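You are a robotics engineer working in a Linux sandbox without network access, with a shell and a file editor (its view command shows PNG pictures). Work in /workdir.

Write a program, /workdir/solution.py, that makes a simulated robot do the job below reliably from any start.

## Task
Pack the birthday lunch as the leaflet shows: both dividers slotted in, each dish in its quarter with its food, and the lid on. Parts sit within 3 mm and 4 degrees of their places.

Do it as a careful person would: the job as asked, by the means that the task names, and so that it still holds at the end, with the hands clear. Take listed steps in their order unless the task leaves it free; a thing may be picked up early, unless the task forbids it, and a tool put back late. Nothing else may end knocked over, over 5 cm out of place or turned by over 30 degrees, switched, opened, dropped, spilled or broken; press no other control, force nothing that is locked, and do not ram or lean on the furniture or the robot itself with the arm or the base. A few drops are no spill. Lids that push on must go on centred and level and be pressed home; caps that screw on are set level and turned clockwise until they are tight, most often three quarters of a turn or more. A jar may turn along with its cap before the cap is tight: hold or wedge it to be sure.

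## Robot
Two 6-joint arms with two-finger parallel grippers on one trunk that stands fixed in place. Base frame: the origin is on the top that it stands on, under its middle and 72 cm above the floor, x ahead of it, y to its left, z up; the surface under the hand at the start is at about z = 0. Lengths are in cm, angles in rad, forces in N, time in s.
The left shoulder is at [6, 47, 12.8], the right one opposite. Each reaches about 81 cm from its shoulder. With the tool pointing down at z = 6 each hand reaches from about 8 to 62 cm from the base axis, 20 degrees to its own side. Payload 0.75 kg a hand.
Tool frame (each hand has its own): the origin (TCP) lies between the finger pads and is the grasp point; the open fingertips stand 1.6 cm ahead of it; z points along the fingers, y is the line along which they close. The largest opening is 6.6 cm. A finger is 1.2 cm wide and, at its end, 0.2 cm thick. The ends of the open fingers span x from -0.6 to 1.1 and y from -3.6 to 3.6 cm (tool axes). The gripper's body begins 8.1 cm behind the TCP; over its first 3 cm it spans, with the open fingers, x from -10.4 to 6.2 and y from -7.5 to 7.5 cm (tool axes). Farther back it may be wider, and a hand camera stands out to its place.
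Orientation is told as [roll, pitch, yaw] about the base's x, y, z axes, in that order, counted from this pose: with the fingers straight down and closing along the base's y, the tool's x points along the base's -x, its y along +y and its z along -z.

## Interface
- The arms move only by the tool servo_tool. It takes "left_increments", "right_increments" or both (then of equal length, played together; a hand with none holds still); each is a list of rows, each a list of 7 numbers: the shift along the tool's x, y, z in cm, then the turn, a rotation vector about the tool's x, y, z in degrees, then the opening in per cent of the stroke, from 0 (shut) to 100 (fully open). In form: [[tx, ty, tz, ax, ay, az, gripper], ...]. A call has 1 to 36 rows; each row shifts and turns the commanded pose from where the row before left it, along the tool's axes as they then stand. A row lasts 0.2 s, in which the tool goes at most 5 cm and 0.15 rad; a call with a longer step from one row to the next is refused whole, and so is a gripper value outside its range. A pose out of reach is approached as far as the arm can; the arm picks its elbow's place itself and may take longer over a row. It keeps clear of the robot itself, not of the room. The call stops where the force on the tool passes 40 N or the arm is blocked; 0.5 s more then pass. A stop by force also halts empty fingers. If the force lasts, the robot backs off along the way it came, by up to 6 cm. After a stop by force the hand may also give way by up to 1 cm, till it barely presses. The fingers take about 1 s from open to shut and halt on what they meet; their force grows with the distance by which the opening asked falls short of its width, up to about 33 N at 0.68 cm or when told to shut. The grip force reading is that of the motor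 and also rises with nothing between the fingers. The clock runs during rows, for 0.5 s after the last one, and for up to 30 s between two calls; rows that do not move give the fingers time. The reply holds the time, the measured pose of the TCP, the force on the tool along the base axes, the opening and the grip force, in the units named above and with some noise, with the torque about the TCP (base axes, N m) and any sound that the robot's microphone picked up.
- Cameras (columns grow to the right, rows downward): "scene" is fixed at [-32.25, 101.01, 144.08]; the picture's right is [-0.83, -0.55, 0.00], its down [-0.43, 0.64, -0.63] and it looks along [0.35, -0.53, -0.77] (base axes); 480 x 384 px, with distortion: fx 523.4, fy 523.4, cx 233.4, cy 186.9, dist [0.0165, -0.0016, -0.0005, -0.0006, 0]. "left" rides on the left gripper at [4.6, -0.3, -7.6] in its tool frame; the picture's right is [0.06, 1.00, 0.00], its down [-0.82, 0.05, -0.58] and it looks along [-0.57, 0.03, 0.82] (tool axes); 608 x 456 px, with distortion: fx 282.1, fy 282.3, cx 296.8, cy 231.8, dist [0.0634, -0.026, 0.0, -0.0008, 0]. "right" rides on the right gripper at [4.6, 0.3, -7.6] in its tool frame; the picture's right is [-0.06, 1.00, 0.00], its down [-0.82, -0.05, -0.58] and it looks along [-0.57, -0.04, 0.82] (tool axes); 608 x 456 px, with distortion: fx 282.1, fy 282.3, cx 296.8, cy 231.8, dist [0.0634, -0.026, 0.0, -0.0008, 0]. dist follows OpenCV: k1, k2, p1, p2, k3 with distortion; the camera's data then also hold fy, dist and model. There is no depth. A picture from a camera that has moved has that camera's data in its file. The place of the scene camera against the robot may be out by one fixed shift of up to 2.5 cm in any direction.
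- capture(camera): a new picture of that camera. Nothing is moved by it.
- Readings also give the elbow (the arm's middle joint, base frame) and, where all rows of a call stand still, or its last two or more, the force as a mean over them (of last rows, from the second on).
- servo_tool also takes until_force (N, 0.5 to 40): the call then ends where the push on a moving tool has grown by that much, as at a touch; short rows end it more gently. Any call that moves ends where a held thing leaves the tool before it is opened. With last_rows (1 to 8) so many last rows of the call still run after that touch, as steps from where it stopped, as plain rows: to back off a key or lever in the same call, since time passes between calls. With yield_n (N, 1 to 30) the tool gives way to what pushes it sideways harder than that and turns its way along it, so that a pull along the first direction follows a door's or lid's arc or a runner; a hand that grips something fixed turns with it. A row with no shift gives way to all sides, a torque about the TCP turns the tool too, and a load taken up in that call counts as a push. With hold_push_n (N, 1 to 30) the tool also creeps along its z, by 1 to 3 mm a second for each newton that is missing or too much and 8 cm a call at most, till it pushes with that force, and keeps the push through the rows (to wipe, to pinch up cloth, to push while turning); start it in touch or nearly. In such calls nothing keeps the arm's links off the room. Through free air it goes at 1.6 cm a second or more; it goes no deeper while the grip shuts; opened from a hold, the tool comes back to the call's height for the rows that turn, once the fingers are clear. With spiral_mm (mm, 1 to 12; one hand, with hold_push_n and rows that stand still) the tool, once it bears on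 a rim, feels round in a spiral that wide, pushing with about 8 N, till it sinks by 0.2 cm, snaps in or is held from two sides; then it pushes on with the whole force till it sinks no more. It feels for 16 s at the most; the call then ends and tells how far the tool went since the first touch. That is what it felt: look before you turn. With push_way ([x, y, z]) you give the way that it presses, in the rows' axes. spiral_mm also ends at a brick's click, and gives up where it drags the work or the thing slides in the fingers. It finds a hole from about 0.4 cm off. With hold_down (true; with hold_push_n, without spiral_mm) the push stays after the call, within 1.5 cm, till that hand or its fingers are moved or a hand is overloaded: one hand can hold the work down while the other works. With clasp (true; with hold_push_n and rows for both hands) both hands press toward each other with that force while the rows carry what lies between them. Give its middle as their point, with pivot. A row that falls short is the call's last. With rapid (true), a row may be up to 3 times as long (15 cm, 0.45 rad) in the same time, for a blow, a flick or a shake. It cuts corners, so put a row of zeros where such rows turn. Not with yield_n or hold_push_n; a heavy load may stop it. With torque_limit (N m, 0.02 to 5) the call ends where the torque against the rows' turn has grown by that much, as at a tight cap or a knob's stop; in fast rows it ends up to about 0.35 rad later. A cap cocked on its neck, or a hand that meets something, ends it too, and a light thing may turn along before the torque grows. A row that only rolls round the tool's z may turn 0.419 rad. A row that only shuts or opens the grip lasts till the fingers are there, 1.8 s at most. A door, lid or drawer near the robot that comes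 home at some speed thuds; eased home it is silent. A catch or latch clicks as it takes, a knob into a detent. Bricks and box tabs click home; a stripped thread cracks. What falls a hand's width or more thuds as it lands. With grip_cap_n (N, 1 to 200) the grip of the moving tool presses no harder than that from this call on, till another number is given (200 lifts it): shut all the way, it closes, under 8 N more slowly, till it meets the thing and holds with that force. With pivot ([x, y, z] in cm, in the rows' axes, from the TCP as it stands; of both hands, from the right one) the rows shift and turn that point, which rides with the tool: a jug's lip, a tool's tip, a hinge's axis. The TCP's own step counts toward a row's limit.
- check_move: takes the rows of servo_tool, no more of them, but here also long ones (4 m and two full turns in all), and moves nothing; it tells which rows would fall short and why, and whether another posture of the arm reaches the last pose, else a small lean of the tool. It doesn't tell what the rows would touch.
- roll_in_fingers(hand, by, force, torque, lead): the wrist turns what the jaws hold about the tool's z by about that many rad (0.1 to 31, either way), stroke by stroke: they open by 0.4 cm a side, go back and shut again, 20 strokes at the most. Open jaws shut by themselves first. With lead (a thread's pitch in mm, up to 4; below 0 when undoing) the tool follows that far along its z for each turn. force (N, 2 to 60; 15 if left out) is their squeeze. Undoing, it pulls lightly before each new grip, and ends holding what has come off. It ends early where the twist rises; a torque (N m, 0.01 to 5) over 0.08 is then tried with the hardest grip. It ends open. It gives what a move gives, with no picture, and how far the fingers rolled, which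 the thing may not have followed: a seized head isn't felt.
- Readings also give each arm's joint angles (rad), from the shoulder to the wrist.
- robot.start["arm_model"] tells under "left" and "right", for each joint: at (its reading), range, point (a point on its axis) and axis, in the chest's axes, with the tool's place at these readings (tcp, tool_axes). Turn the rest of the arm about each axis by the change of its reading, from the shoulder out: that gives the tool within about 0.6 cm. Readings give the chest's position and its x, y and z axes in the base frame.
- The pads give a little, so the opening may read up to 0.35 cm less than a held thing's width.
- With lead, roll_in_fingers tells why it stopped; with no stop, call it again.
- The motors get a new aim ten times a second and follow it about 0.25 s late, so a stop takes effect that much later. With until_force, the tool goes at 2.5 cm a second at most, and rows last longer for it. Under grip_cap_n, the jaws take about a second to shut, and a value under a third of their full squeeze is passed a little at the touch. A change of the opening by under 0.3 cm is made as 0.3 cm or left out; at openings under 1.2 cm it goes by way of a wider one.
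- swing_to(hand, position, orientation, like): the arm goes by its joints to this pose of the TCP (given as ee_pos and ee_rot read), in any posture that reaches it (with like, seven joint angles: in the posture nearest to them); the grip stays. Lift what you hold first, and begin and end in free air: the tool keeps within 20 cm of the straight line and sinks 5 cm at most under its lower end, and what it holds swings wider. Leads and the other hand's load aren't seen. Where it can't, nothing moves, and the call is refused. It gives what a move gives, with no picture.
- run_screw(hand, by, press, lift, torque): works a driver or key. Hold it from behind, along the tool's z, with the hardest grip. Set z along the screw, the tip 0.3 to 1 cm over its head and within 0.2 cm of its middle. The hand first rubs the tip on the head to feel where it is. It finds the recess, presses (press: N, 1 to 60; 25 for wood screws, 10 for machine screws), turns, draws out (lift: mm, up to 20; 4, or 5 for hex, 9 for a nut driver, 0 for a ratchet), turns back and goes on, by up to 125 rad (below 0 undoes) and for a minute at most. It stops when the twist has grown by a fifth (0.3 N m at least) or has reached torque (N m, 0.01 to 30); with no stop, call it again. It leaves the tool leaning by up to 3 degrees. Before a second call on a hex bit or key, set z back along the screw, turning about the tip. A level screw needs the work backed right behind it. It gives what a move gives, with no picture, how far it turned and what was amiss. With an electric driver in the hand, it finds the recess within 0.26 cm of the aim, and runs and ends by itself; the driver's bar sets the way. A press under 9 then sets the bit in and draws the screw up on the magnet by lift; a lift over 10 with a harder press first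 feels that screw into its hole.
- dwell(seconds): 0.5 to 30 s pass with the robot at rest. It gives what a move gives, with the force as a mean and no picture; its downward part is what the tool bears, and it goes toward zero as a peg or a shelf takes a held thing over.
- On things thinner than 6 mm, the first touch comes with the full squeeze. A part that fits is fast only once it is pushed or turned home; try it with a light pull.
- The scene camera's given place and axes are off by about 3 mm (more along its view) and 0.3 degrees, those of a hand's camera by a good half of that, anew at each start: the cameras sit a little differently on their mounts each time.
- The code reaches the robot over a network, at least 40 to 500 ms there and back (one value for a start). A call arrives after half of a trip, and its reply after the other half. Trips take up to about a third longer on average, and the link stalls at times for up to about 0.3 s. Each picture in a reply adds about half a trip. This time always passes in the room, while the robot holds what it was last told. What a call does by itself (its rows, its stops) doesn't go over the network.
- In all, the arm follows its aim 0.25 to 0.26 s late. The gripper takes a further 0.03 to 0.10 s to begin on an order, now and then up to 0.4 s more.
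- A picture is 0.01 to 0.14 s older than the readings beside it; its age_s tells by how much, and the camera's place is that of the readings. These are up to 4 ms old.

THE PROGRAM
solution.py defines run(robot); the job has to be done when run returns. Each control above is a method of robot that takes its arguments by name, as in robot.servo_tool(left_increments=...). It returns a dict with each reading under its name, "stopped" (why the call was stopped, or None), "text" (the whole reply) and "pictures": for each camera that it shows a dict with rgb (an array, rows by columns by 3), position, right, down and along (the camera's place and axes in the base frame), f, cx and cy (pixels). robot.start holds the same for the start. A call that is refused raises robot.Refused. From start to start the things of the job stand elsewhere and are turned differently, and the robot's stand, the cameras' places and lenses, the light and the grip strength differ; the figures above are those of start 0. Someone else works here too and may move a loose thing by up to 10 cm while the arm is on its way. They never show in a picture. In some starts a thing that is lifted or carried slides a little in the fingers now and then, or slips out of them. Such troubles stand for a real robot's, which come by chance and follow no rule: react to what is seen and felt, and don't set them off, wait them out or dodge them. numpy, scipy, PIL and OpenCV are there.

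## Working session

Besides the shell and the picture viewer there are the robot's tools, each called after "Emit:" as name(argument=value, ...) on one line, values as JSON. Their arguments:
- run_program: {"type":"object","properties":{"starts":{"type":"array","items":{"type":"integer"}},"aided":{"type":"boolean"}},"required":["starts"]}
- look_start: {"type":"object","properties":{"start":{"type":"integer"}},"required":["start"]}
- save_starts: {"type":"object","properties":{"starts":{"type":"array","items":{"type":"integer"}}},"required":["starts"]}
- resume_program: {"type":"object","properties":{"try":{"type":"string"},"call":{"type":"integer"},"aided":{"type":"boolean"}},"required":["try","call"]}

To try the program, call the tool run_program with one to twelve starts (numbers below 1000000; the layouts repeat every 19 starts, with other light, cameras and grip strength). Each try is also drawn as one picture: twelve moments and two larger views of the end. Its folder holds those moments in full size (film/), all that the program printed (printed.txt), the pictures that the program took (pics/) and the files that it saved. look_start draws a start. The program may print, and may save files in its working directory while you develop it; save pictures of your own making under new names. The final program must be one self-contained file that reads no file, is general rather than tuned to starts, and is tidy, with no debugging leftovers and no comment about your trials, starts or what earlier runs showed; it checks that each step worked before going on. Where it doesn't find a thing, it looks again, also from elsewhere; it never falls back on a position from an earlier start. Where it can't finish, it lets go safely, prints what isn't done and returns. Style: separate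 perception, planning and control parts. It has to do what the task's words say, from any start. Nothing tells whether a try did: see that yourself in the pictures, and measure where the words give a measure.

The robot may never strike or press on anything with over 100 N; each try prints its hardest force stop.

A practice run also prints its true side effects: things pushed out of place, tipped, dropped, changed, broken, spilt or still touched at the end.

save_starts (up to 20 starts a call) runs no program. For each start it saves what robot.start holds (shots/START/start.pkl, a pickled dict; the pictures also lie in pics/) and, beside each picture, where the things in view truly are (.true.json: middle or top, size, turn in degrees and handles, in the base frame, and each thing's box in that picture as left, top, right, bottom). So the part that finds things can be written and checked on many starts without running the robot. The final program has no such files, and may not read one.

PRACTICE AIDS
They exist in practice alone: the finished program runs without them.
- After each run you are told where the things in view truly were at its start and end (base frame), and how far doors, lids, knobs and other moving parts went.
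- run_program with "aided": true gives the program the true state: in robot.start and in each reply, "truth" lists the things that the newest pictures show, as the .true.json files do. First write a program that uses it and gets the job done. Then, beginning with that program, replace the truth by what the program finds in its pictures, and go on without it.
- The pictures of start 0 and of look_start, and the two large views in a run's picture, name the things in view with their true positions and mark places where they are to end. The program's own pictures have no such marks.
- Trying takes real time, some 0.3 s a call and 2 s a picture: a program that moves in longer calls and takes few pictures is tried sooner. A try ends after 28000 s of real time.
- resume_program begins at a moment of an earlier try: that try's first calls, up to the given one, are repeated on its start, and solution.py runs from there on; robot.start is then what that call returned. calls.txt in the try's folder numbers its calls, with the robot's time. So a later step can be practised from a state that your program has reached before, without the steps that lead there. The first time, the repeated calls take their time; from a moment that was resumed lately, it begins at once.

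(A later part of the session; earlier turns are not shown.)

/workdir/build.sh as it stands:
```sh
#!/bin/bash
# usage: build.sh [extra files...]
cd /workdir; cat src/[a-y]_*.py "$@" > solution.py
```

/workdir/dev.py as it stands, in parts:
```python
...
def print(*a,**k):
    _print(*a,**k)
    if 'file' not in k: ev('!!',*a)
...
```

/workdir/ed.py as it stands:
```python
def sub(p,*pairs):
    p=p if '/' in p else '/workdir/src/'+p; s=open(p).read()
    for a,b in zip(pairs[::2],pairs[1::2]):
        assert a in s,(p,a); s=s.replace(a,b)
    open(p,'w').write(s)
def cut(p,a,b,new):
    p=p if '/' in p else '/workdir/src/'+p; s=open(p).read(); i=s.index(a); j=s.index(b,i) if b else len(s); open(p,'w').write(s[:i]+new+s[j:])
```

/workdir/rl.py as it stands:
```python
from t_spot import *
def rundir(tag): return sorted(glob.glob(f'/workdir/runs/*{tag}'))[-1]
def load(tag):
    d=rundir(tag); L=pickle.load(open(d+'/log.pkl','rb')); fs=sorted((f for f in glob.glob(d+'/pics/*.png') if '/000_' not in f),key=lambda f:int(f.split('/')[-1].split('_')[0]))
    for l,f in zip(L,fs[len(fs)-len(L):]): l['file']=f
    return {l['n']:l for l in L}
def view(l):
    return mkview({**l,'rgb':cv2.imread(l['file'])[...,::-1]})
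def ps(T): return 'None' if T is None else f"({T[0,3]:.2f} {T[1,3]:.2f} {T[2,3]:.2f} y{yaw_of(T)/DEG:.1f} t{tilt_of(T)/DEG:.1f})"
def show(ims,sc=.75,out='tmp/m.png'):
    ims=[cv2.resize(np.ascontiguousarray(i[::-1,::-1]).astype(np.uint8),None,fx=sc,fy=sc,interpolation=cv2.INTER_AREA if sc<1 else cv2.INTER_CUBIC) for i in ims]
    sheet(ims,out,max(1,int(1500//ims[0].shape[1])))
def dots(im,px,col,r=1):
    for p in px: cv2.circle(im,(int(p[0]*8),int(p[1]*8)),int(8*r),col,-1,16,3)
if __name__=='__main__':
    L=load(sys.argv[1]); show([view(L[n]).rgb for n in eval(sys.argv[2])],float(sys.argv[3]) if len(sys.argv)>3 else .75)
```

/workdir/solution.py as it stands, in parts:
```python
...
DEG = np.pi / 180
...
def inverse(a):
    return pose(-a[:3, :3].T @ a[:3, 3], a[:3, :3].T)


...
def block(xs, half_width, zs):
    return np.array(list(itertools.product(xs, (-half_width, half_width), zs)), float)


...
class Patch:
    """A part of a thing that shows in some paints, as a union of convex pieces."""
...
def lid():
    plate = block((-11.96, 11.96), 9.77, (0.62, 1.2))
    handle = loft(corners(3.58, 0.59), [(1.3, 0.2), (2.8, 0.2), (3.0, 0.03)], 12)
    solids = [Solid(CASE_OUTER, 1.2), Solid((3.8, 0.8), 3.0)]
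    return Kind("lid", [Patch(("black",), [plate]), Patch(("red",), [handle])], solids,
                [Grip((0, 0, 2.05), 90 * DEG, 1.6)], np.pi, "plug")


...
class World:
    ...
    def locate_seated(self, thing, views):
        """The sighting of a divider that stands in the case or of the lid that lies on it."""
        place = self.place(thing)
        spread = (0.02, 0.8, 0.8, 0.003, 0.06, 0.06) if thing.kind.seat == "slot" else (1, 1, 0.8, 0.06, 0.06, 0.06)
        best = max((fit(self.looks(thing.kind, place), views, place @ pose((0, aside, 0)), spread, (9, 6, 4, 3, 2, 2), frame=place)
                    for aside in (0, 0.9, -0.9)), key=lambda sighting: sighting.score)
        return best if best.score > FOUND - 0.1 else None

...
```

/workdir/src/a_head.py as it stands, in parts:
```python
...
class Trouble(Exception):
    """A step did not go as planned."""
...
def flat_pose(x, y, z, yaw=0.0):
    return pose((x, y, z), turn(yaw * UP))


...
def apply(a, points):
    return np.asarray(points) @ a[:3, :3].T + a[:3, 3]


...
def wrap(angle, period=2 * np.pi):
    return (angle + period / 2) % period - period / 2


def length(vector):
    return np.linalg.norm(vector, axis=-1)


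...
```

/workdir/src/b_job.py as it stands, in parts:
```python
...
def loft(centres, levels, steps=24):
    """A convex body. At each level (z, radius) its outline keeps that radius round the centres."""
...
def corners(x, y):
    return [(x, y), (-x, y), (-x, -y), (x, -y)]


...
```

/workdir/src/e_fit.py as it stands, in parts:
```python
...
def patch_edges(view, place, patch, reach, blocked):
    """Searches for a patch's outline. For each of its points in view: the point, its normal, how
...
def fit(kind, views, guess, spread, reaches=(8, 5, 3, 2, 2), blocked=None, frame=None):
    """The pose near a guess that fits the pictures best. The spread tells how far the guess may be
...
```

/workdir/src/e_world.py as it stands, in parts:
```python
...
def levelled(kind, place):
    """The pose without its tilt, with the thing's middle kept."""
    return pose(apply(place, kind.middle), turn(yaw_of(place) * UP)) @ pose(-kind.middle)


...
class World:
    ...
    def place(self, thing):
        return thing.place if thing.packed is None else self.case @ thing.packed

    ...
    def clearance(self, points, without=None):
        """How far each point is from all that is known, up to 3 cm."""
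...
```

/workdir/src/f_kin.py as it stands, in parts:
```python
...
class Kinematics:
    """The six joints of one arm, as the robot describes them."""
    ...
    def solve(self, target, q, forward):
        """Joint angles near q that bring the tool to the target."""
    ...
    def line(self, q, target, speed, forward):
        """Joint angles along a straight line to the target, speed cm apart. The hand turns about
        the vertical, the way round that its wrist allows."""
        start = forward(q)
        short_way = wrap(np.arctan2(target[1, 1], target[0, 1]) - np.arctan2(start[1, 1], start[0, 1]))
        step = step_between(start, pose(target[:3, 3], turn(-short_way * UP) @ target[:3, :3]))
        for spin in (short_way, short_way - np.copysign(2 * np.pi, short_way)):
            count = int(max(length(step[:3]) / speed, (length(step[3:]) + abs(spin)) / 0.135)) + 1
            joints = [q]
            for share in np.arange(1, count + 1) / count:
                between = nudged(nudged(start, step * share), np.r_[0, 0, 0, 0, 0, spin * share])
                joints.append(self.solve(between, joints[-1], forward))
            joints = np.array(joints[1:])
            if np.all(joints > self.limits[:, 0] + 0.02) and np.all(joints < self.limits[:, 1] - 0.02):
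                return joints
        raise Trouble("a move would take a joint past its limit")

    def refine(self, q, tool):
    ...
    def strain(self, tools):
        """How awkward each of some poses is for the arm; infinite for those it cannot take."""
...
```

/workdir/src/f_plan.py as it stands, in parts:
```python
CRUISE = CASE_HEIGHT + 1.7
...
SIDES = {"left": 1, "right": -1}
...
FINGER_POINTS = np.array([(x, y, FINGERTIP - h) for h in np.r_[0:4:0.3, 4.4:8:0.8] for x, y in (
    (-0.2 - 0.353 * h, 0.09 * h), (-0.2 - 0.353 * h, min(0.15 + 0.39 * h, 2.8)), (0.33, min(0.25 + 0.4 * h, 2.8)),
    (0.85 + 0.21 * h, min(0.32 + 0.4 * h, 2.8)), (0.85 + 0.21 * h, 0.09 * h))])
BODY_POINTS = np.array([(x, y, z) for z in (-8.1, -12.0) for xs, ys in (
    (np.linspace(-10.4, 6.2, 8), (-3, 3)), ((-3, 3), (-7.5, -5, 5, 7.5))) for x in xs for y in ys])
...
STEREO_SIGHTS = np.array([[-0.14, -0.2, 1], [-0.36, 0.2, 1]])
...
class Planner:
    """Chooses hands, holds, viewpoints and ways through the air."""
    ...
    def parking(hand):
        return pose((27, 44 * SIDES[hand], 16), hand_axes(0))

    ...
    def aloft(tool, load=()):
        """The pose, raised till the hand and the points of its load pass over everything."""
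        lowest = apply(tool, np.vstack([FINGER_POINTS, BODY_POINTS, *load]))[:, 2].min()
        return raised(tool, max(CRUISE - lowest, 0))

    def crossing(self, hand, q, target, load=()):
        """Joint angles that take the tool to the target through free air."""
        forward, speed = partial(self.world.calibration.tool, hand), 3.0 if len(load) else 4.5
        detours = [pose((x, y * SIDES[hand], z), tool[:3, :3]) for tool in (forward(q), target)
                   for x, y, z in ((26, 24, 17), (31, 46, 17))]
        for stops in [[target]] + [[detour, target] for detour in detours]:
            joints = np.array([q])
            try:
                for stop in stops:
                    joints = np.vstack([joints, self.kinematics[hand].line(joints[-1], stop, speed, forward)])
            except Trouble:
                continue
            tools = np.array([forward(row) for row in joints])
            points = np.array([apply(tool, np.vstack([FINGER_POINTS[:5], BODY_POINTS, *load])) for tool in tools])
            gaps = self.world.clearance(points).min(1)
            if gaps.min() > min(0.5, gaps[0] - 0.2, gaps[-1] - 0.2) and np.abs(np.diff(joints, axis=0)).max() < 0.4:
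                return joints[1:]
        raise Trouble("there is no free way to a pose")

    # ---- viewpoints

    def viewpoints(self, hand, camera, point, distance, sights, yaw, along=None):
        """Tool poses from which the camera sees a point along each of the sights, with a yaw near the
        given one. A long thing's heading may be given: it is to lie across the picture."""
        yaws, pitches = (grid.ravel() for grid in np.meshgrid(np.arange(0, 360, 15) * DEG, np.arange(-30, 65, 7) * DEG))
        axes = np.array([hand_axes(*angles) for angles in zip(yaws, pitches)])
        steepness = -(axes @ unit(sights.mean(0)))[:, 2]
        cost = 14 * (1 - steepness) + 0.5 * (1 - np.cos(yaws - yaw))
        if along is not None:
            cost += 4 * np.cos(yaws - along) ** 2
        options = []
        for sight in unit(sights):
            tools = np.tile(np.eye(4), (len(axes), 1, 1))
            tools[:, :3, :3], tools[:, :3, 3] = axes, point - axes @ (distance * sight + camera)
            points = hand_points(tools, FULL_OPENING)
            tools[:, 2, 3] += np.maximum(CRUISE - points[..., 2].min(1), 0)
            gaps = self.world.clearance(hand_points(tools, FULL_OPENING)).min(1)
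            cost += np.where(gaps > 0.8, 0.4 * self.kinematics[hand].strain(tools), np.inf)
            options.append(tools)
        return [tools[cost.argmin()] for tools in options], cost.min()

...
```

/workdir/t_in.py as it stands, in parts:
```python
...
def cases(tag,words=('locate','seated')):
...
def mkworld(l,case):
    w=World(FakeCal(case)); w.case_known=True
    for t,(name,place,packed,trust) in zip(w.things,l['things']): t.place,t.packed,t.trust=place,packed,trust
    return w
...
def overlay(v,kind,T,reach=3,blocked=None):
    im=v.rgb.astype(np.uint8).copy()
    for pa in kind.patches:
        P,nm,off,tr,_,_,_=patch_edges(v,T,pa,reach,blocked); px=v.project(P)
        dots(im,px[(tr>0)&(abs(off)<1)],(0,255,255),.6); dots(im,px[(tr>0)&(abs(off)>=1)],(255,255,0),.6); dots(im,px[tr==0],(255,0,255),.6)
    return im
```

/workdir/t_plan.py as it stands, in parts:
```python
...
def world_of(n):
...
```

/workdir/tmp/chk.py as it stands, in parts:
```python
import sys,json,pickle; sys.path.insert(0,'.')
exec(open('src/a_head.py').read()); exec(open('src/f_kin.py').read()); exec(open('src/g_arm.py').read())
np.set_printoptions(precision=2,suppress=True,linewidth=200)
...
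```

```bash
cd /workdir && cat > tmp/e.py <<'EOF'
from ed import *
cut('f_plan.py','    def crossing(self','    # ---- viewpoints','''    def crossing(self, hand, q, target, load=()):
        """Joint angles that take the tool to the target through free air: in a straight line,
        else joint by joint, in a bow that leads up or away from the trunk."""
        arm, forward = self.kinematics[hand], partial(self.world.calibration.tool, hand)
        speed = 3.0 if len(load) else 4.5
        ways = [partial(arm.line, q, target, speed, forward)]
        ways += [partial(arm.bow, q, target, speed, forward, up, out) for out in (0, 0.4) for up in (0.1, 0.25, 0.45)]
        for way in ways:
            with suppress(Trouble):
                joints = way()
                points = np.array([apply(forward(row), np.vstack([FINGER_POINTS[:5], BODY_POINTS, *load]))
                                   for row in (q, *joints)])
                gaps = np.minimum(self.world.clearance(points), points[..., 2] - CRUISE + 1.5).min(1)
                if gaps.min() > min(0.5, gaps[0] - 0.2, gaps[-1] - 0.2):
                    return joints
        raise Trouble("there is no free way to a pose")

''')
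sub('f_plan.py',"""            cost += np.where(gaps > 0.8, 0.4 * self.kinematics[hand].strain(tools), np.inf)
""","""            cost += np.where(gaps > 0.8, 0.4 * self.kinematics[hand].strain(tools) + 0.5 * np.maximum(1.7 - gaps, 0), np.inf)
""")
sub('f_kin.py',"""            joints = np.array(joints[1:])
            if np.all(joints > self.limits[:, 0] + 0.02) and np.all(joints < self.limits[:, 1] - 0.02):
                return joints
        raise Trouble("a move would take a joint past its limit")
""","""            if self.can_follow(np.array(joints)):
                return np.array(joints[1:])
        raise Trouble("a move would take a joint past its limit")

    def bow(self, q, target, speed, forward, up, out):
        \"\"\"Joint angles that lead evenly to the target's usual posture, but for a bow up and out.\"\"\"
        change = wrap(self.solve(target, self.at, forward)) - q
        count = int(np.max((np.abs(change) + 3 * up) * (60, 50, 50, 30, 30, 30)) / speed) + 2
        share = np.linspace(0, 1, count + 1)
        joints = q + np.outer(share, change) + np.outer(np.sin(np.pi * share), (-out, -up, 0, 0, up / 2, 0))
        if not self.can_follow(joints):
            raise Trouble("a move would take a joint past its limit")
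        return joints[1:]

    def can_follow(self, joints):
        within = (joints[1:] > self.limits[:, 0] + 0.02) & (joints[1:] < self.limits[:, 1] - 0.02)
        return np.all(within) and np.abs(np.diff(joints, axis=0)).max() < 0.4
""")
EOF
./py tmp/e.py; ./build.sh; cat > t_cross.py <<'EOF'
from rl import *
from t_plan import world_of
from collections import Counter
rng=np.random.default_rng(int(sys.argv[1])); C=Counter()
_b=Kinematics.bow
def bow(s,q,t,sp,f,up,out): C[up,out]+=1; return _b(s,q,t,sp,f,up,out)
Kinematics.bow=bow
for n in (5,7,11,6):
    w=world_of(n); pl=Planner(w)
    for hand in SIDES:
        k=pl.kinematics[hand]; fw=partial(w.calibration.tool,hand); q=k.at
        for i in range(40):
            p=np.array([rng.uniform(8,42),rng.uniform(-15,15)*SIDES[hand],1.5])
            tools,cost=pl.viewpoints(hand,np.array([4.65,0,-7.64]),p,15,STEREO_SIGHTS,rng.uniform(0,6.3),rng.uniform(0,3))
            if not np.isfinite(cost): continue
            for t in ([pl.parking(hand)] if rng.random()<.2 or i==0 else [])+tools:
                try: J=pl.crossing(hand,q,pl.aloft(t)); q=J[-1]; C['ok']+=1; C['rows']+=len(J)
                except Trouble: C['fail']+=1; print(n,hand,q,ps(fw(q)),'->',ps(t),wrap(k.solve(t,k.at,fw))); break
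print(C)
EOF
./py t_cross.py 0 & ./py t_cross.py 1; wait
```

```text
Counter({'rows': 7144, 'ok': 706, (0.1, 0): 60, (0.25, 0): 7, (0.45, 0): 6, (0.1, 0.4): 4})
11 left [0.92 0.76 0.93 0.44 1.29 1.87] (35.00 -4.12 8.73 y-120.0 t154.0) -> (3.45 9.79 8.73 y-45.0 t154.0) [ 1.85  0.03  2.1  -0.53  0.85 -1.76]
Counter({'rows': 7267, 'ok': 705, (0.1, 0): 40, (0.25, 0): 4, (0.45, 0): 4, (0.1, 0.4): 3, (0.25, 0.4): 1, (0.45, 0.4): 1, 'fail': 1})
```

```bash
cd /workdir && grep -E "seated|home|pressed" runs/022_start6/events.txt | awk '$1>=716' | head -18 | cut -c1-170; for s in 4 7 8; do grep -E "seated lid|home|pressed|!!" runs/022_start$s/events.txt | tail -5 | grep -A3 -E "pressed|!!" | cut -c1-170; done; ./py rl.py 022_start6 "[$(grep 'seated lid' runs/022_start6/events.txt | head -1 | awk '{print $1-2","$1}')]" 1.1
```

```text
738   pressed (26.27 -16.40 5.21 y84.6 t0.3) [-0.5 -1.  -1.5] stopped in row 3 (right hand): the force on the tool changed by as much as was asked; the commanded pose now
745 seated lid r 0.66/0.68 (26.35 -16.31 5.01 y84.5 t1.5) true(26.6 -16.4 4.9 y85.0 t0)
745   home False [0.1  0.11 0.15 1.46] (-0.07 0.07 5.01 y179.9 t1.5)
761   pressed (26.34 -16.47 5.12 y84.5 t0.3) [-1.3 -1.9 -1.8] stopped in row 5 (right hand): the force on the tool changed by as much as was asked; the commanded pose now
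768 seated lid r 0.65/0.68 (26.40 -16.25 5.02 y84.4 t1.4) true(26.7 -16.3 4.9 y85.0 t0)
768   home False [0.17 0.12 0.26 1.43] (-0.13 0.11 5.02 y179.7 t1.4)
819   pressed (26.46 -16.34 4.97 y84.5 t0.2) [-0.3 -0.2  1.6] stopped in row 4 (right hand): the force on the tool changed by as much as was asked; the commanded pose now
826 seated lid r 0.65/0.66 (26.49 -16.17 5.05 y84.5 t1.4) true(26.8 -16.2 4.9 y85.0 t0)
826   home False [0.26 0.15 0.15 1.38] (-0.19 0.17 5.05 y179.9 t1.4)
845   pressed (26.42 -16.36 5.01 y84.7 t0.1) [-1.5 -1.3 -2. ] stopped in row 3 (right hand): the force on the tool changed by as much as was asked; the commanded pose now
852 seated lid r 0.65/0.68 (26.46 -16.22 5.02 y84.5 t1.4) true(26.7 -16.3 4.9 y85.0 t0)
852   home False [0.2  0.12 0.16 1.37] (-0.14 0.14 5.02 y179.8 t1.4)
899   pressed (26.44 -16.23 4.96 y84.9 t0.6) [-0.6 -0.8  0.6] stopped in row 4 (right hand): the force on the tool changed by as much as was asked; the commanded pose now
906 seated lid r 0.65/0.67 (26.48 -16.11 5.03 y84.7 t1.4) true(26.8 -16.1 4.9 y85.0 t0)
906   home False [0.22 0.13 0.04 1.39] (-0.19 0.12 5.03 y-180.0 t1.4)
922   pressed (26.35 -16.30 4.98 y84.7 t0.3) [ 0.4  1.3 -3.4] stopped in row 4 (right hand): the force on the tool changed by as much as was asked; the commanded pose now
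929 seated lid r 0.64/0.68 (26.40 -16.18 5.03 y84.4 t1.3) true(26.7 -16.2 4.9 y85.0 t0)
929   home False [0.12 0.13 0.22 1.35] (-0.11 0.05 5.03 y179.8 t1.3)
706   pressed (26.05 -6.62 4.99 y86.2 t0.1) [-0.2 -2.5 -0.1] stopped in row 3 (right hand): the force on the tool changed by as much as was asked; the commanded pose now 
713 seated lid r 0.66/0.73 (26.17 -6.39 4.98 y86.0 t0.6) true(26.9 -6.1 4.9 y87.0 t0)
713   home True [0.34 0.08 0.03 0.65] (-0.27 0.20 4.98 y180.0 t0.6)
622 !! lid: the lid did not go all the way down
666   pressed (27.64 -9.30 5.28 y90.2 t0.3) [-1.2 -1.4 -3.4] stopped in row 5 (right hand): the force on the tool changed by as much as was asked; the commanded pose now 
673 seated lid r 0.68/0.73 (27.69 -9.01 5.01 y90.1 t0.6) true(27.2 -8.4 4.9 y91.0 t0)
673   home True [0.19 0.11 0.18 0.62] (-0.17 0.07 5.01 y179.8 t0.6)
914   pressed (28.49 15.07 4.98 y90.5 t0.6) [-1.5 -0.8 -1.5] stopped in row 6 (right hand): the force on the tool changed by as much as was asked; the commanded pose now 
922 seated lid r 0.71/0.77 (28.56 15.40 5.08 y90.6 t0.7) true(28.4 15.3 4.9 y90.0 t0)
922   home True [0.57 0.18 0.06 0.68] (-0.54 0.20 5.08 y-179.9 t0.7)
```

View /workdir/tmp/m.png

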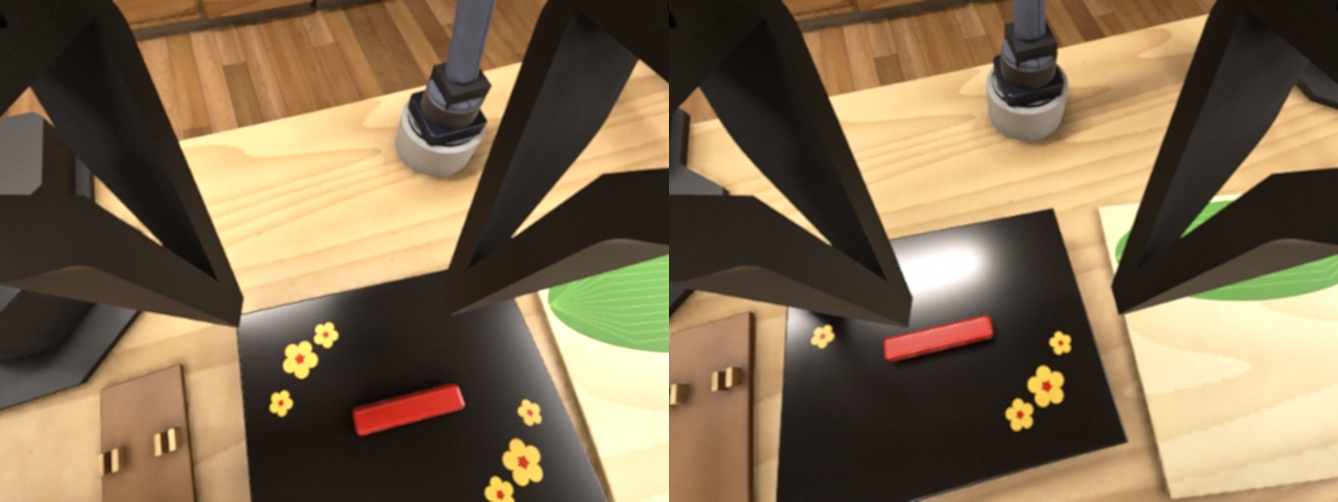

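```bash
cd /workdir && sed -n 30,80p t_in.py | cut -c1-240; grep "seated lid" runs/022_start6/events.txt | grep -vc "4.9 y8[3-7].0 t0"; awk '$1>=600 && $1<=675' runs/022_start7/events.txt | cut -c1-150
```

```text
    if c['est'] is None: return None
    return min(ts,key=lambda t:99 if t.place is None else length(w.place(t)[:3,3]-c['est'][:3,3]))
def evaluate(tags,names=None,incase=True,quiet=False):
    from collections import defaultdict
    R=defaultdict(list)
    for tag in tags:
        for c in cases(tag):
            if names and not any(n in c['name'] for n in names): continue
            w=mkworld(c['ls'][1],c['case']); t=pick(w,c)
            if t is None or t.place is None or (t.packed is not None)!=incase: continue
            vs=[view(l) for l in c['ls']]
            s=w.locate_seated(t,vs) if c['how']=='seated' else w.locate(t,vs)
            if s is None: print(tag,c['n'],c['name'],None); continue
            T,C=truth_of(c,s.place)
            if T is None or C is None and incase: continue
            if incase:
                if abs(wrap(yaw_of(C)-yaw_of(c['case'])))>2: C=C@flat_pose(0,0,0,np.pi)
                a,b=inverse(c['case'])@s.place,inverse(C)@T
            else: a,b=s.place,T
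            e=np.r_[a[:3,3]-b[:3,3],wrap(yaw_of(a)-yaw_of(b),t.kind.period or 1e-9)/DEG,tilt_of(a)/DEG,s.score,s.seen,*LAST[4:]]
            R[tag,c['name']].append(e)
            if not quiet: print(tag,c['n'],c['name'],e)
    for k,v in R.items(): print(k[0][-7:],k[1].ljust(13),len(v),'mean',np.mean(v,0),'sd',np.std(v,0)[:4],'min',np.min(v,0)[5].round(2))
def overlay(v,kind,T,reach=3,blocked=None):
    im=v.rgb.astype(np.uint8).copy()
    for pa in kind.patches:
        P,nm,off,tr,_,_,_=patch_edges(v,T,pa,reach,blocked); px=v.project(P)
        dots(im,px[(tr>0)&(abs(off)<1)],(0,255,255),.6); dots(im,px[(tr>0)&(abs(off)>=1)],(255,255,0),.6); dots(im,px[tr==0],(255,0,255),.6)
    return im
0
601 locate lid r 0.65/0.71 (30.15 -44.31 0.00 y-1.3 t0.1) true(30.5 -43.5 0.0 y0.0 t0)
607   confirm 0.57/0.52 [ 0.2  -0.   -0.03  0.06]
611   confirm 0.67/0.44 [0.01 0.06 0.02 0.14]
614   took r goal cost 0.0 pitch 0 w 1.55
615   inhand firm [-0.01 -0.01 -0.01 -0.43 -0.01 -0.02] true(30.3 -43.6 7.3 y0.0 t0) (30.25 -44.37 7.46 y-1.4 t0.8)
617   inhand firm [ 0.38  0.05  0.08 -1.79  0.64  0.11] true(26.9 -8.5 6.2 y91.0 t1) (27.21 -9.46 6.92 y90.3 t2.9)
620   steady True 2 [ 0.03  0.09 -0.06 -0.12 -0.34  0.17]
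622 !! lid: the lid did not go all the way down
625   inhand firm [ 0.01  0.    0.02 -0.16  0.79  0.06] true(27.2 -7.8 7.2 y91.0 t3) (27.60 -8.71 8.48 y90.1 t2.4)
632   steady False 5 [ 0.12  0.31  0.09  0.93 -0.09  0.19]
642 locate lid r 0.63/0.74 (30.72 -44.01 0.00 y-0.7 t0.1) true(30.9 -43.2 0.0 y0.0 t0)
648   confirm 0.59/0.52 [ 0.03  0.03 -0.02 -0.07]
652   confirm 0.69/0.43 [-0.05  0.04  0.    0.22]
657   took r goal cost 0.2 pitch 6 w 1.55
658   inhand firm [-0.05 -0.01  0.05  0.11 -0.4  -0.15] true(30.9 -43.3 7.2 y0.0 t1) (30.73 -44.09 7.25 y-1.0 t0.8)
660   inhand firm [ 0.26 -0.02  0.    1.37  0.57  0.17] true(27.0 -8.5 6.5 y92.0 t1) (27.49 -9.42 7.03 y90.6 t2.1)
664   steady True 3 [-0.06  0.04 -0.06 -0.16  0.02  0.33]
666   pressed (27.64 -9.30 5.28 y90.2 t0.3) [-1.2 -1.4 -3.4] stopped in row 5 (right hand): the force on the tool changed by as much as was asked; the
673 seated lid r 0.68/0.73 (27.69 -9.01 5.01 y90.1 t0.6) true(27.2 -8.4 4.9 y91.0 t0)
673   home True [0.19 0.11 0.18 0.62] (-0.17 0.07 5.01 y179.8 t0.6)
```

```bash
cd /workdir && sed -i 's/,\*LAST\[4:\]//' t_in.py && cat > tmp/t.py <<'EOF'
from t_in import *
import solution as S
base=lid(); plate=base.patches[0].pieces[0]
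body=block((-12,12),9.8,(-4.9,0.6))
variants={'plain':base,'body':replace(base,patches=[Patch(("black",),[np.vstack([plate,body])]),base.patches[1]])}
for tag in ('022_start6','022_start4','022_start7','022_start8','021_start3'):
  cs=[c for c in cases(tag,('seated',)) if c['name']=='lid'][:4]
  for c in cs:
    w=mkworld(c['ls'][1],c['case']); t=w.things[-1]; vs=[view(l) for l in c['ls']]; out=[]
    for name,k in variants.items():
        t.kind=k; s=w.locate_seated(t,vs); a=inverse(c['case'])@s.place
        out.append(f"{name} z{a[2,3]:.2f} n{a[:2,2]/DEG} s{s.score:.2f}")
    print(tag,c['n'],*out,'eye',*[apply(inverse(s.place),v.eye).round(0) for v in vs])
    if c is cs[0] and tag in('022_start6','022_start4'): globals().setdefault('ims',[]).extend(overlay(v,k,s.place) for v in vs)
show(ims,1.1)
EOF
./py tmp/t.py
```

```text
022_start6 745 plain z5.01 n[0.08 1.46] s0.66 body z5.01 n[0.08 1.46] s0.66 eye [-5.  4. 28.] [ 4. -3. 27.]
022_start6 768 plain z5.02 n[-0.03  1.43] s0.65 body z5.02 n[-0.03  1.43] s0.65 eye [-5.  3. 28.] [ 4. -4. 27.]
022_start6 826 plain z5.05 n[-0.06  1.37] s0.65 body z5.05 n[-0.06  1.37] s0.65 eye [-5.  3. 27.] [ 4. -4. 27.]
022_start6 852 plain z5.02 n[0.02 1.37] s0.65 body z5.02 n[0.02 1.37] s0.65 eye [-5.  3. 27.] [ 4. -4. 28.]
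022_start4 713 plain z4.98 n[-0.08  0.64] s0.66 body z4.98 n[-0.08  0.64] s0.66 eye [-6.  5. 27.] [ 5.  0. 27.]
022_start7 673 plain z5.01 n[0.36 0.51] s0.68 body z5.01 n[0.36 0.51] s0.68 eye [-5.  5. 27.] [ 5.  0. 28.]
022_start8 922 plain z5.08 n[-0.25  0.63] s0.71 body z5.03 n[-0.04  0.42] s0.66 eye [-14.   7.  23.] [-3. 11. 25.]
021_start3 728 plain z4.94 n[-0.44  0.47] s0.66 body z4.94 n[-0.44  0.47] s0.66 eye [-8.  6. 26.] [ 3.  4. 28.]
```

View /workdir/tmp/m.png

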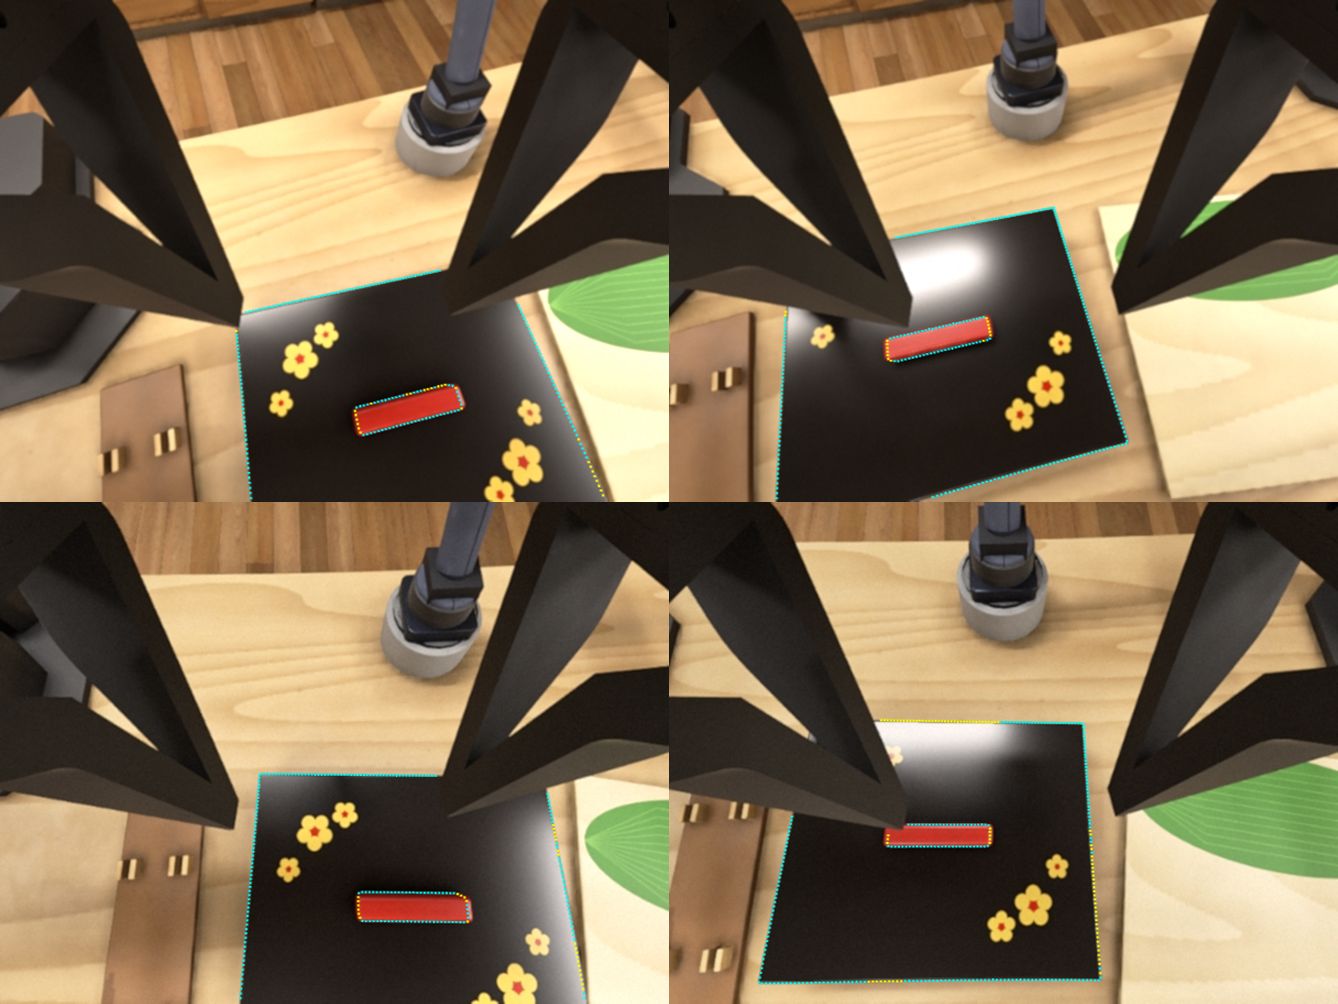

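```bash
cd /workdir && cat > tmp/t.py <<'EOF'
from t_in import *
def mk(px,py,pz,hx,hy,hz):
    b=lid(); plate=block((-px,px),py,(0.62,pz)); handle=loft(corners(hx-.2,hy-.2),[(1.3,.2),(hz-.2,.2),(hz,.03)],12)
    return replace(b,patches=[Patch(("black",),[plate]),Patch(("red",),[handle])])
D=[]
for tag in ('022_start6','022_start4','022_start7','022_start8','021_start3'):
  cs=[c for c in cases(tag) if c['name']=='lid']
  for c in cs[:2]:
    vs=[view(l) for l in c['ls']]; T=levelled(lid(),c['est']); T[2,3]=4.9 if T[2,3]>3 else 0; D.append((tag,vs,T))
def report(p):
    k=mk(*p); R=[]; N=[]
    for tag,vs,T in D:
        s=fit(k,vs,T,(.5,.5,.3,.002,.002,.05),(6,3,2,2)); r=[]
        for pa in k.patches:
            P,off=[],[]
            for v in vs:
                a,nm,o,tr,*_=patch_edges(v,s.place,pa,3,None); P.append(apply(inverse(s.place),a[tr>0])); off.append((o*length(a-v.eye)/282)[tr>0])
            P,off=np.vstack(P),np.concatenate(off); e=np.abs(P[:,:2]).max(0)
            r+=[np.median(off[np.abs(P[:,j])>e[j]-.15]) for j in (0,1)]
        f=fit(k,vs,T,(1,1,.8,.06,.06,.06),(6,3,2,2)); a=inverse(flat_pose(0,0,0,-np.pi/2))@f.place
        R.append(r+[s.place[2,3]-T[2,3]]); N.append([f.place[2,3]-T[2,3],*a[:2,2]/DEG])
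    print(p,np.mean(R,0)); print(np.array(N).T)
report((11.96,9.77,1.2,3.78,.79,3.0))
report((12,9.8,1.2,3.78,.79,3.0))
report((12,9.8,1.2,3.85,.8,3.0))
report((12,9.8,1.2,3.78,.79,2.8))
EOF
./py tmp/t.py
```

```text
Traceback (most recent call last):
  File "/workdir/tmp/t.py", line 9, in <module>
    vs=[view(l) for l in c['ls']]; T=levelled(lid(),c['est']); T[2,3]=4.9 if T[2,3]>3 else 0; D.append((tag,vs,T))
                                     ~~~~~~~~^^^^^^^^^^^^^^^^
  File "<string>", line 10, in levelled
  File "<string>", line 55, in apply
TypeError: 'NoneType' object is not subscriptable
```

```bash
cd /workdir && sed -i "s/if c\['name'\]=='lid'\]/if c['name']=='lid' and c['est'] is not None]/" tmp/t.py && ./py tmp/t.py
```

```text
(11.96, 9.77, 1.2, 3.78, 0.79, 3.0) [ 0.01 -0.02  0.13  0.01  0.05]
[[-0.12  0.11  0.1   0.08 -0.    0.   -0.04  0.18  0.07  0.05]
 [-0.38  0.22 -0.37 -0.04  0.44 -0.47 -0.09 -0.25 -0.24  0.21]
 [ 1.79  1.44  1.19  0.65  0.18  1.17  0.33  0.63  1.17  0.13]]
(12, 9.8, 1.2, 3.78, 0.79, 3.0) [ 0.   -0.03  0.12  0.01 -0.03]
[[-0.2   0.02  0.02 -0.   -0.1  -0.12 -0.13  0.11 -0.02 -0.02]
 [-0.37  0.11 -0.38 -0.19  0.46 -0.42  0.06 -0.29 -0.22  0.25]
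 [ 1.84  1.47  1.23  0.67  0.18  0.72  0.22  0.68  1.27 -0.11]]
(12, 9.8, 1.2, 3.85, 0.8, 3.0) [-0.   -0.03  0.08 -0.   -0.  ]
[[-0.14  0.03  0.02  0.01 -0.09 -0.08 -0.11  0.14 -0.   -0.  ]
 [-0.15  0.49 -0.31  0.27  0.44 -0.44  0.01 -0.29 -0.2   0.23]
 [ 0.73  1.35  0.65  0.61  0.6   0.8   0.19  0.62  0.49  0.11]]
(12, 9.8, 1.2, 3.78, 0.79, 2.8) [ 0.01 -0.02  0.14  0.04 -0.05]
[[-0.22 -0.01 -0.01 -0.05 -0.12 -0.11 -0.18  0.07 -0.06 -0.1 ]
 [-0.26 -0.15 -0.5   0.11  0.56 -0.54 -0.04 -0.45 -0.32  0.62]
 [ 1.83  1.41  1.17  0.72  0.31  0.58  0.6   1.03  0.4   0.42]]
```

```bash
cd /workdir && sed -i '/^report(/d' tmp/t.py && cat >> tmp/t.py <<'EOF'
for p in [(12,9.8,1.2,3.98,.8,3.0),(12,9.76,1.2,3.98,.8,3.0),(12,9.76,1.2,3.95,.8,3.1),(12,9.76,1.2,3.98,.8,2.9),(12,9.7,1.2,3.98,.8,3.0)]: report(p)
EOF
./py tmp/t.py
```

```text
(12, 9.8, 1.2, 3.98, 0.8, 3.0) [-0.01 -0.04 -0.01 -0.02  0.01]
[[-0.13  0.04  0.08  0.04 -0.1  -0.04 -0.07  0.19  0.03  0.01]
 [-0.21  0.12 -0.27 -0.    0.23 -0.37 -0.1  -0.32 -0.17  0.24]
 [ 0.84  1.41  0.15  0.67  0.89  0.33 -0.15  0.45  0.25  0.03]]
(12, 9.76, 1.2, 3.98, 0.8, 3.0) [-0.03 -0.01 -0.01 -0.02  0.04]
[[-0.1   0.08  0.1   0.07 -0.07  0.01 -0.01  0.22  0.06  0.05]
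 [-0.28  0.26 -0.2   0.09  0.12 -0.3  -0.03 -0.37 -0.12  0.11]
 [ 0.88  1.47  0.04  0.54  0.8   0.2  -0.18  0.29  0.06 -0.02]]
(12, 9.76, 1.2, 3.95, 0.8, 3.1) [-0.03 -0.02 -0.01 -0.03  0.06]
[[-0.1   0.08  0.12  0.07 -0.07  0.01  0.    0.24  0.08  0.07]
 [-0.3   0.25 -0.15  0.18  0.15 -0.24  0.01 -0.28 -0.06 -0.03]
 [ 0.91  1.49  0.14  0.42  0.83  0.27 -0.17  0.15  0.14  0.02]]
(12, 9.76, 1.2, 3.98, 0.8, 2.9) [-0.02 -0.   -0.01 -0.01  0.03]
[[-0.12  0.05  0.09  0.05 -0.09 -0.03 -0.04  0.2   0.07  0.  ]
 [-0.25  0.39 -0.23  0.2   0.17 -0.32 -0.07 -0.51 -0.28  0.25]
 [ 0.84  1.42  0.11  0.52  0.89  0.32 -0.15  0.48  0.   -0.11]]
(12, 9.7, 1.2, 3.98, 0.8, 3.0) [-0.04  0.03 -0.02 -0.02  0.08]
[[-0.04  0.12  0.12  0.1  -0.02  0.04  0.05  0.26  0.08  0.09]
 [-0.47  0.5   0.1   0.21 -0.15 -0.1   0.11 -0.49  0.22 -0.19]
 [ 0.88  1.78 -0.15  0.24  0.51  0.   -0.26  0.06 -0.05 -0.15]]
```

```bash
cd /workdir && awk '$1>=114 && $1<=197' runs/022_start7/events.txt | grep -v confirm | cut -c1-150; echo; awk '$1>=422 && $1<=470 || $1>=545 && $1<=650' runs/022_start8/events.txt | grep -v confirm | cut -c1-150
```

```text
114 locate pink dish l 0.86/0.81 (33.75 15.06 0.81 y6.3 t0.0) true(32.8 15.8 0.8 y-102.0 t0)
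126   took l goal cost 0.1 pitch 6 w 5.51
127   inhand firm [-0.05  0.03  0.   -0.68  0.29 -0.38] true(33.1 15.7 7.2 y-102.0 t0) (34.08 14.94 7.27 y6.9 t0.5)
129   inhand firm [ 0.04 -0.02  0.35  0.27  0.95  0.09] true(30.7 -2.7 6.8 y130.0 t1) (31.47 -3.56 7.24 y-120.0 t1.0)
132   inhand firm [-0.05 -0.01  0.13  0.25 -0.35  0.11] true(22.4 -2.8 2.3 y130.0 t2) (23.05 -3.44 2.67 y-119.9 t0.6)
134   steady True 1 [ 0.04 -0.04  0.08 -0.21 -0.21  0.02]
140 locate pink dish l 0.84/0.84 (23.07 -3.43 0.61 y0.5 t0.1) true(22.5 -2.8 0.6 y130.0 t0)
140   home False [0.23 0.01 0.   0.09] (-5.79 -4.49 0.61 y90.2 t0.1)
149   took l goal cost 0.1 pitch 6 w 5.78
150   inhand firm [-0.14 -0.04  0.02 -1.72 -0.02  1.07] true(22.6 -2.7 7.2 y130.0 t0) (23.34 -3.43 7.25 y-0.2 t1.9)
152   inhand firm [-0.01  0.01 -0.   -0.84 -0.02  0.7 ] true(19.9 -2.5 7.2 y130.0 t0) (20.66 -3.15 7.26 y-0.5 t2.5)
158   inhand firm [-0.    0.01  0.01 -0.36 -0.1   0.4 ] true(22.2 -2.6 2.9 y132.0 t1) (22.92 -3.19 2.95 y0.5 t2.7)
164   steady True 5 [-0.04 -0.03  0.06 -0.01  0.38  0.38]
170 locate pink dish l 0.93/0.86 (22.66 -3.15 0.60 y-0.7 t0.1) true(22.1 -2.6 0.6 y132.0 t0)
170   home False [0.33 0.   0.   0.08] (-6.09 -4.91 0.60 y89.1 t0.1)
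180   took l goal cost 0.1 pitch 6 w 5.78
181   inhand firm [-0.03  0.01 -0.07 -0.21 -0.1   0.1 ] true(22.1 -2.6 7.2 y131.0 t0) (22.76 -3.23 7.28 y0.0 t0.3)
183   inhand firm [ 0.01  0.   -0.02 -0.08 -0.01  0.08] true(20.0 -2.7 7.0 y131.0 t0) (20.59 -3.25 7.07 y-0.2 t0.2)
187   inhand firm [-0.    0.   -0.   -0.06 -0.13 -0.05] true(22.3 -2.9 2.7 y132.0 t0) (22.92 -3.47 2.84 y0.7 t0.4)
191   steady True 3 [ 0.01 -0.01  0.02  0.17  0.07 -0.09]
197 locate pink dish l 0.95/0.85 (22.83 -3.31 0.60 y-0.9 t0.0) true(22.3 -2.7 0.6 y132.0 t0)
197   home True [0.13 0.   0.   0.04] (-5.94 -4.75 0.60 y88.8 t0.0)

422 locate omelette l 0.94/1.00 (16.01 33.98 0.59 y-156.9 t24.5) true(15.4 33.6 -0.1 y-157.0 t25)
433   took l goal cost 1.7 pitch 6 w 2.65
434   inhand SLID [-0.29  0.1   1.05 -0.59  2.44 -1.03] true(15.4 33.4 7.1 y-149.0 t90) (16.67 33.88 6.78 y-156.0 t24.8)
437   inhand firm [-0.    0.04 -0.   -0.4   0.06 -0.7 ] true(23.4 4.8 6.7 y-86.0 t67) (23.85 5.41 6.50 y-88.7 t2.0)
442   inhand firm [-0.    0.01 -0.01 -0.29  0.07 -0.3 ] true(23.1 6.6 3.3 y-86.0 t66) (23.58 7.12 3.06 y-89.1 t1.8)
447   steady True 4 [-0.06 -0.01  0.01 -0.09  0.   -0.25]
453 locate omelette l 0.91/1.00 (23.42 5.23 2.56 y169.9 t89.8) true(23.2 6.3 1.0 y73.0 t90)
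453   home False [  1.97   1.56 100.64  89.76] (9.74 -5.04 2.56 y-100.6 t89.8)
466   took l relay cost 19.1 pitch 55 w 3.65
467   inhand SLID [ 0.25 -0.04  0.66  0.36 -2.65 -1.79] true(23.2 5.8 6.8 y6.0 t90) (23.43 4.63 8.17 y124.6 t86.6)
545 locate salmon l 0.93/0.95 (25.45 54.92 0.80 y-101.9 t0.0) true(25.5 54.8 0.8 y-102.0 t0)
554   took l goal cost 0.4 pitch 6 w 2.73
555   inhand firm [-0.25  0.    0.06  0.06 -0.44  0.02] true(25.4 54.9 7.3 y-102.0 t0) (25.36 55.16 7.20 y-102.1 t0.8)
557   inhand firm [ 0.09 -0.01 -0.02 -0.32 -0.37  0.53] true(32.9 26.1 10.3 y-89.0 t1) (33.01 26.37 10.31 y-90.1 t0.4)
560   inhand firm [-0.1   0.01  0.05  0.08 -0.44 -0.46] true(32.8 20.6 3.2 y-89.0 t1) (32.96 20.88 3.20 y-89.3 t0.5)
564   steady True 3 [-0.01  0.01 -0.04 -0.08  0.04  0.2 ]
570 locate salmon l 0.84/0.92 (32.94 20.66 1.00 y-88.8 t0.0) true(32.8 20.4 1.0 y-89.0 t0)
570   home False [0.18 0.   0.57 0.01] (-5.63 4.63 1.00 y0.6 t0.0)
581   took l goal cost 0.7 pitch 0 w 2.73
582   inhand firm [-0.09 -0.01 -0.02  0.13 -0.46  0.11] true(32.9 20.5 7.2 y-88.0 t0) (33.01 20.77 7.19 y-88.7 t0.4)
584   inhand firm [ 0.   -0.01 -0.01  0.02 -0.42  0.24] true(32.9 24.9 10.1 y-89.0 t0) (33.01 25.11 10.07 y-89.3 t0.7)
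589   inhand SLID [-0.27 -0.02  0.45  0.02 -7.27 -1.24] true(32.9 20.4 3.2 y-89.0 t1) (33.06 21.05 2.79 y-88.1 t7.2)
590   steady True 0 [ 0.02 -0.01 -0.07  0.24  0.    0.21]
596 locate salmon l 0.85/0.91 (32.87 20.37 1.00 y-91.0 t0.0) true(32.7 20.2 1.0 y-91.0 t0)
596   home False [0.47 0.   1.57 0.01] (-5.35 4.57 1.00 y-1.6 t0.0)
606   took l goal cost 0.6 pitch 0 w 2.73
607   inhand firm [-0.08  0.   -0.03  0.16 -0.48  0.17] true(32.6 20.2 7.3 y-90.0 t0) (32.77 20.39 7.33 y-90.9 t0.4)
609   inhand firm [ 0.   -0.01 -0.01  0.01 -0.48  0.22] true(32.9 24.5 10.2 y-89.0 t1) (33.02 24.74 10.23 y-89.5 t0.1)
613   inhand SLID [-0.24 -0.02  0.41 -0.22 -6.68 -1.19] true(32.8 20.5 3.1 y-89.0 t1) (32.95 21.02 2.77 y-88.3 t6.7)
615   steady True 1 [ 0.   -0.01  0.1  -0.1  -0.23  0.2 ]
621 locate salmon l 0.81/0.91 (32.86 20.45 1.00 y-90.3 t0.0) true(32.7 20.2 1.0 y-90.0 t0)
621   home False [0.39 0.   0.91 0.01] (-5.43 4.57 1.00 y-0.9 t0.0)
634   took l goal cost 0.6 pitch 6 w 2.71
635   inhand SLID [-0.15 -0.02  0.14  0.   -6.98  0.87] true(32.6 20.3 7.1 y-90.0 t0) (32.74 20.66 6.91 y-91.2 t7.0)
638   inhand firm [ 0.01 -0.01 -0.01 -0.02  0.15 -0.04] true(32.4 26.6 9.9 y-88.0 t7) (32.57 26.86 10.10 y-89.3 t0.5)
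641   inhand firm [-0.01  0.01 -0.01 -0.05  0.04  0.12] true(32.8 20.3 3.0 y-88.0 t7) (32.98 20.48 3.25 y-89.5 t0.4)
643   steady True 1 [-0.01 -0.02  0.   -0.03  0.13  0.11]
649 locate salmon l 0.82/0.91 (32.87 20.62 1.00 y-88.2 t0.0) true(32.7 20.4 1.0 y-88.0 t0)
649   home True [0.21 0.   1.23 0.  ] (-5.61 4.59 1.00 y1.2 t0.0)
```

```bash
cd /workdir && sed -n '423,434p' runs/022_start8/texts.txt | cut -c1-110; awk '$1>=422 && $1<=434 || $1>=467 && $1<=512' runs/022_start8/events.txt | cut -c1-150; ./py -c "
from rl import *
L=load('022_start8'); ns=[n for n in L if 420<=n<=435]; print(ns); show([view(L[n]).rgb[:300,100:500] for n in ns[-4:]],1.6)
for n in ns: print(n,ps(L[n]['tool']),[ (t['centre'],t['yaw'],t['tilt']) for t in L[n]['truth'] if 'omel' in t['name']])
"
```

```text
423 servo_tool left t=691.6 pos=[14.39, 33.46, 8.28] F=[1.0, -1.4, -0.6] w=6.57 ff=0.0 | left joints allow a t
424 capture left t=None pos=None F=None w=None ff=None | taken
425 servo_tool left t=693.6 pos=[14.38, 33.55, 8.24] F=[0.7, -0.9, 0.0] w=3.49 ff=0.0 | left joints allow a tu
426 servo_tool left t=694.5 pos=[14.47, 33.21, 8.3] F=[-1.3, 1.3, 0.0] w=3.49 ff=0.0 | left joints allow a tur
427 servo_tool left t=695.7 pos=[14.56, 33.39, 5.01] F=[-0.7, -0.1, 1.5] w=3.49 ff=0.1 | left joints allow a t
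428 servo_tool left t=696.8 pos=[14.55, 33.28, 4.87] F=[-0.8, 0.3, 0.1] w=3.49 ff=0.1 | left joints allow a tu
429 capture left t=None pos=None F=None w=None ff=None | taken
430 servo_tool left t=698.8 pos=[14.35, 33.45, 2.8] F=[0.6, -0.5, 1.1] w=3.49 ff=0.0 | left joints allow a tur
431 servo_tool left t=699.9 pos=[14.54, 33.37, 2.91] F=[-1.0, 0.0, -1.9] w=3.49 ff=0.0 | left joints allow a t
432 servo_tool left t=701.7 pos=[14.53, 33.18, 3.03] F=[-0.3, 0.1, 0.1] w=2.65 ff=4.5 | left joints allow a tu
433 servo_tool left t=703.5 pos=[14.47, 33.0, 10.03] F=[-0.1, -0.1, -2.6] w=2.65 ff=4.4 | left joints allow a 
434 capture left t=None pos=None F=None w=None ff=None | taken
422 locate omelette l 0.94/1.00 (16.01 33.98 0.59 y-156.9 t24.5) true(15.4 33.6 -0.1 y-157.0 t25)
424   confirm 0.93/1.00 [ 0.03 -0.07 -0.   -0.64]
429   confirm 0.88/0.82 [-0.02  0.02 -0.01  0.26]
433   took l goal cost 1.7 pitch 6 w 2.65
434   inhand SLID [-0.29  0.1   1.05 -0.59  2.44 -1.03] true(15.4 33.4 7.1 y-149.0 t90) (16.67 33.88 6.78 y-156.0 t24.8)
467   inhand SLID [ 0.25 -0.04  0.66  0.36 -2.65 -1.79] true(23.2 5.8 6.8 y6.0 t90) (23.43 4.63 8.17 y124.6 t86.6)
479 locate omelette l 0.95/1.00 (11.39 10.09 0.00 y-35.3 t0.0) true(11.2 10.0 0.0 y-36.0 t180)
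481   confirm 0.87/1.00 [ 0.01  0.03  0.   -1.09]
486   confirm 0.93/1.00 [-0.02  0.04  0.01  0.41]
489   took l goal cost 0.5 pitch 0 w 2.65
490   inhand firm [-0.1  -0.    0.02 -0.22  0.16 -0.03] true(11.3 10.1 7.0 y-35.0 t180) (11.50 10.20 7.06 y-34.8 t0.7)
492   inhand firm [-0.    0.   -0.   -0.15  0.16 -0.2 ] true(19.5 5.3 7.2 y-90.0 t180) (19.78 5.41 7.28 y-89.5 t0.5)
496   inhand firm [ 0.05  0.    0.08 -0.27  0.12 -0.6 ] true(23.4 6.9 2.9 y-90.0 t180) (23.61 7.13 2.96 y-89.0 t0.5)
502   steady True 5 [-0.05  0.02  0.05  0.14  0.02 -0.17]
508 locate omelette l 0.91/1.00 (23.68 7.21 1.00 y-90.8 t0.0) true(23.5 7.0 1.0 y-91.0 t180)
508   home True [0.07 0.   1.42 0.01] (7.75 -4.77 1.00 y-1.4 t0.0)
512 locate omelette l 0.95/1.00 (18.23 58.70 -0.00 y-107.6 t0.0) true(18.3 58.7 0.0 y-108.0 t0)
[420, 422, 424, 429, 434]
420 (16.74 28.04 8.70 y74.8 t160.8) [([18.3, 58.7, 1.2], -108.0, 0), ([15.4, 33.6, 1.6], -157.0, 25)]
422 (12.38 32.52 9.00 y74.9 t160.9) [([18.3, 58.7, 1.2], -108.0, 0), ([15.4, 33.6, 1.6], -157.0, 25)]
424 (15.12 33.28 8.70 y115.4 t154.7) [([18.3, 58.7, 1.2], -108.0, 0), ([15.4, 33.6, 1.6], -157.0, 25)]
429 (15.24 33.04 5.27 y114.9 t155.2) [([18.3, 58.7, 1.2], -108.0, 0), ([15.4, 33.6, 1.6], -157.0, 25)]
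434 (15.20 32.80 10.50 y115.2 t155.4) [([18.3, 58.7, 1.2], -108.0, 0), ([15.4, 33.4, 8.5], -149.0, 90)]
```

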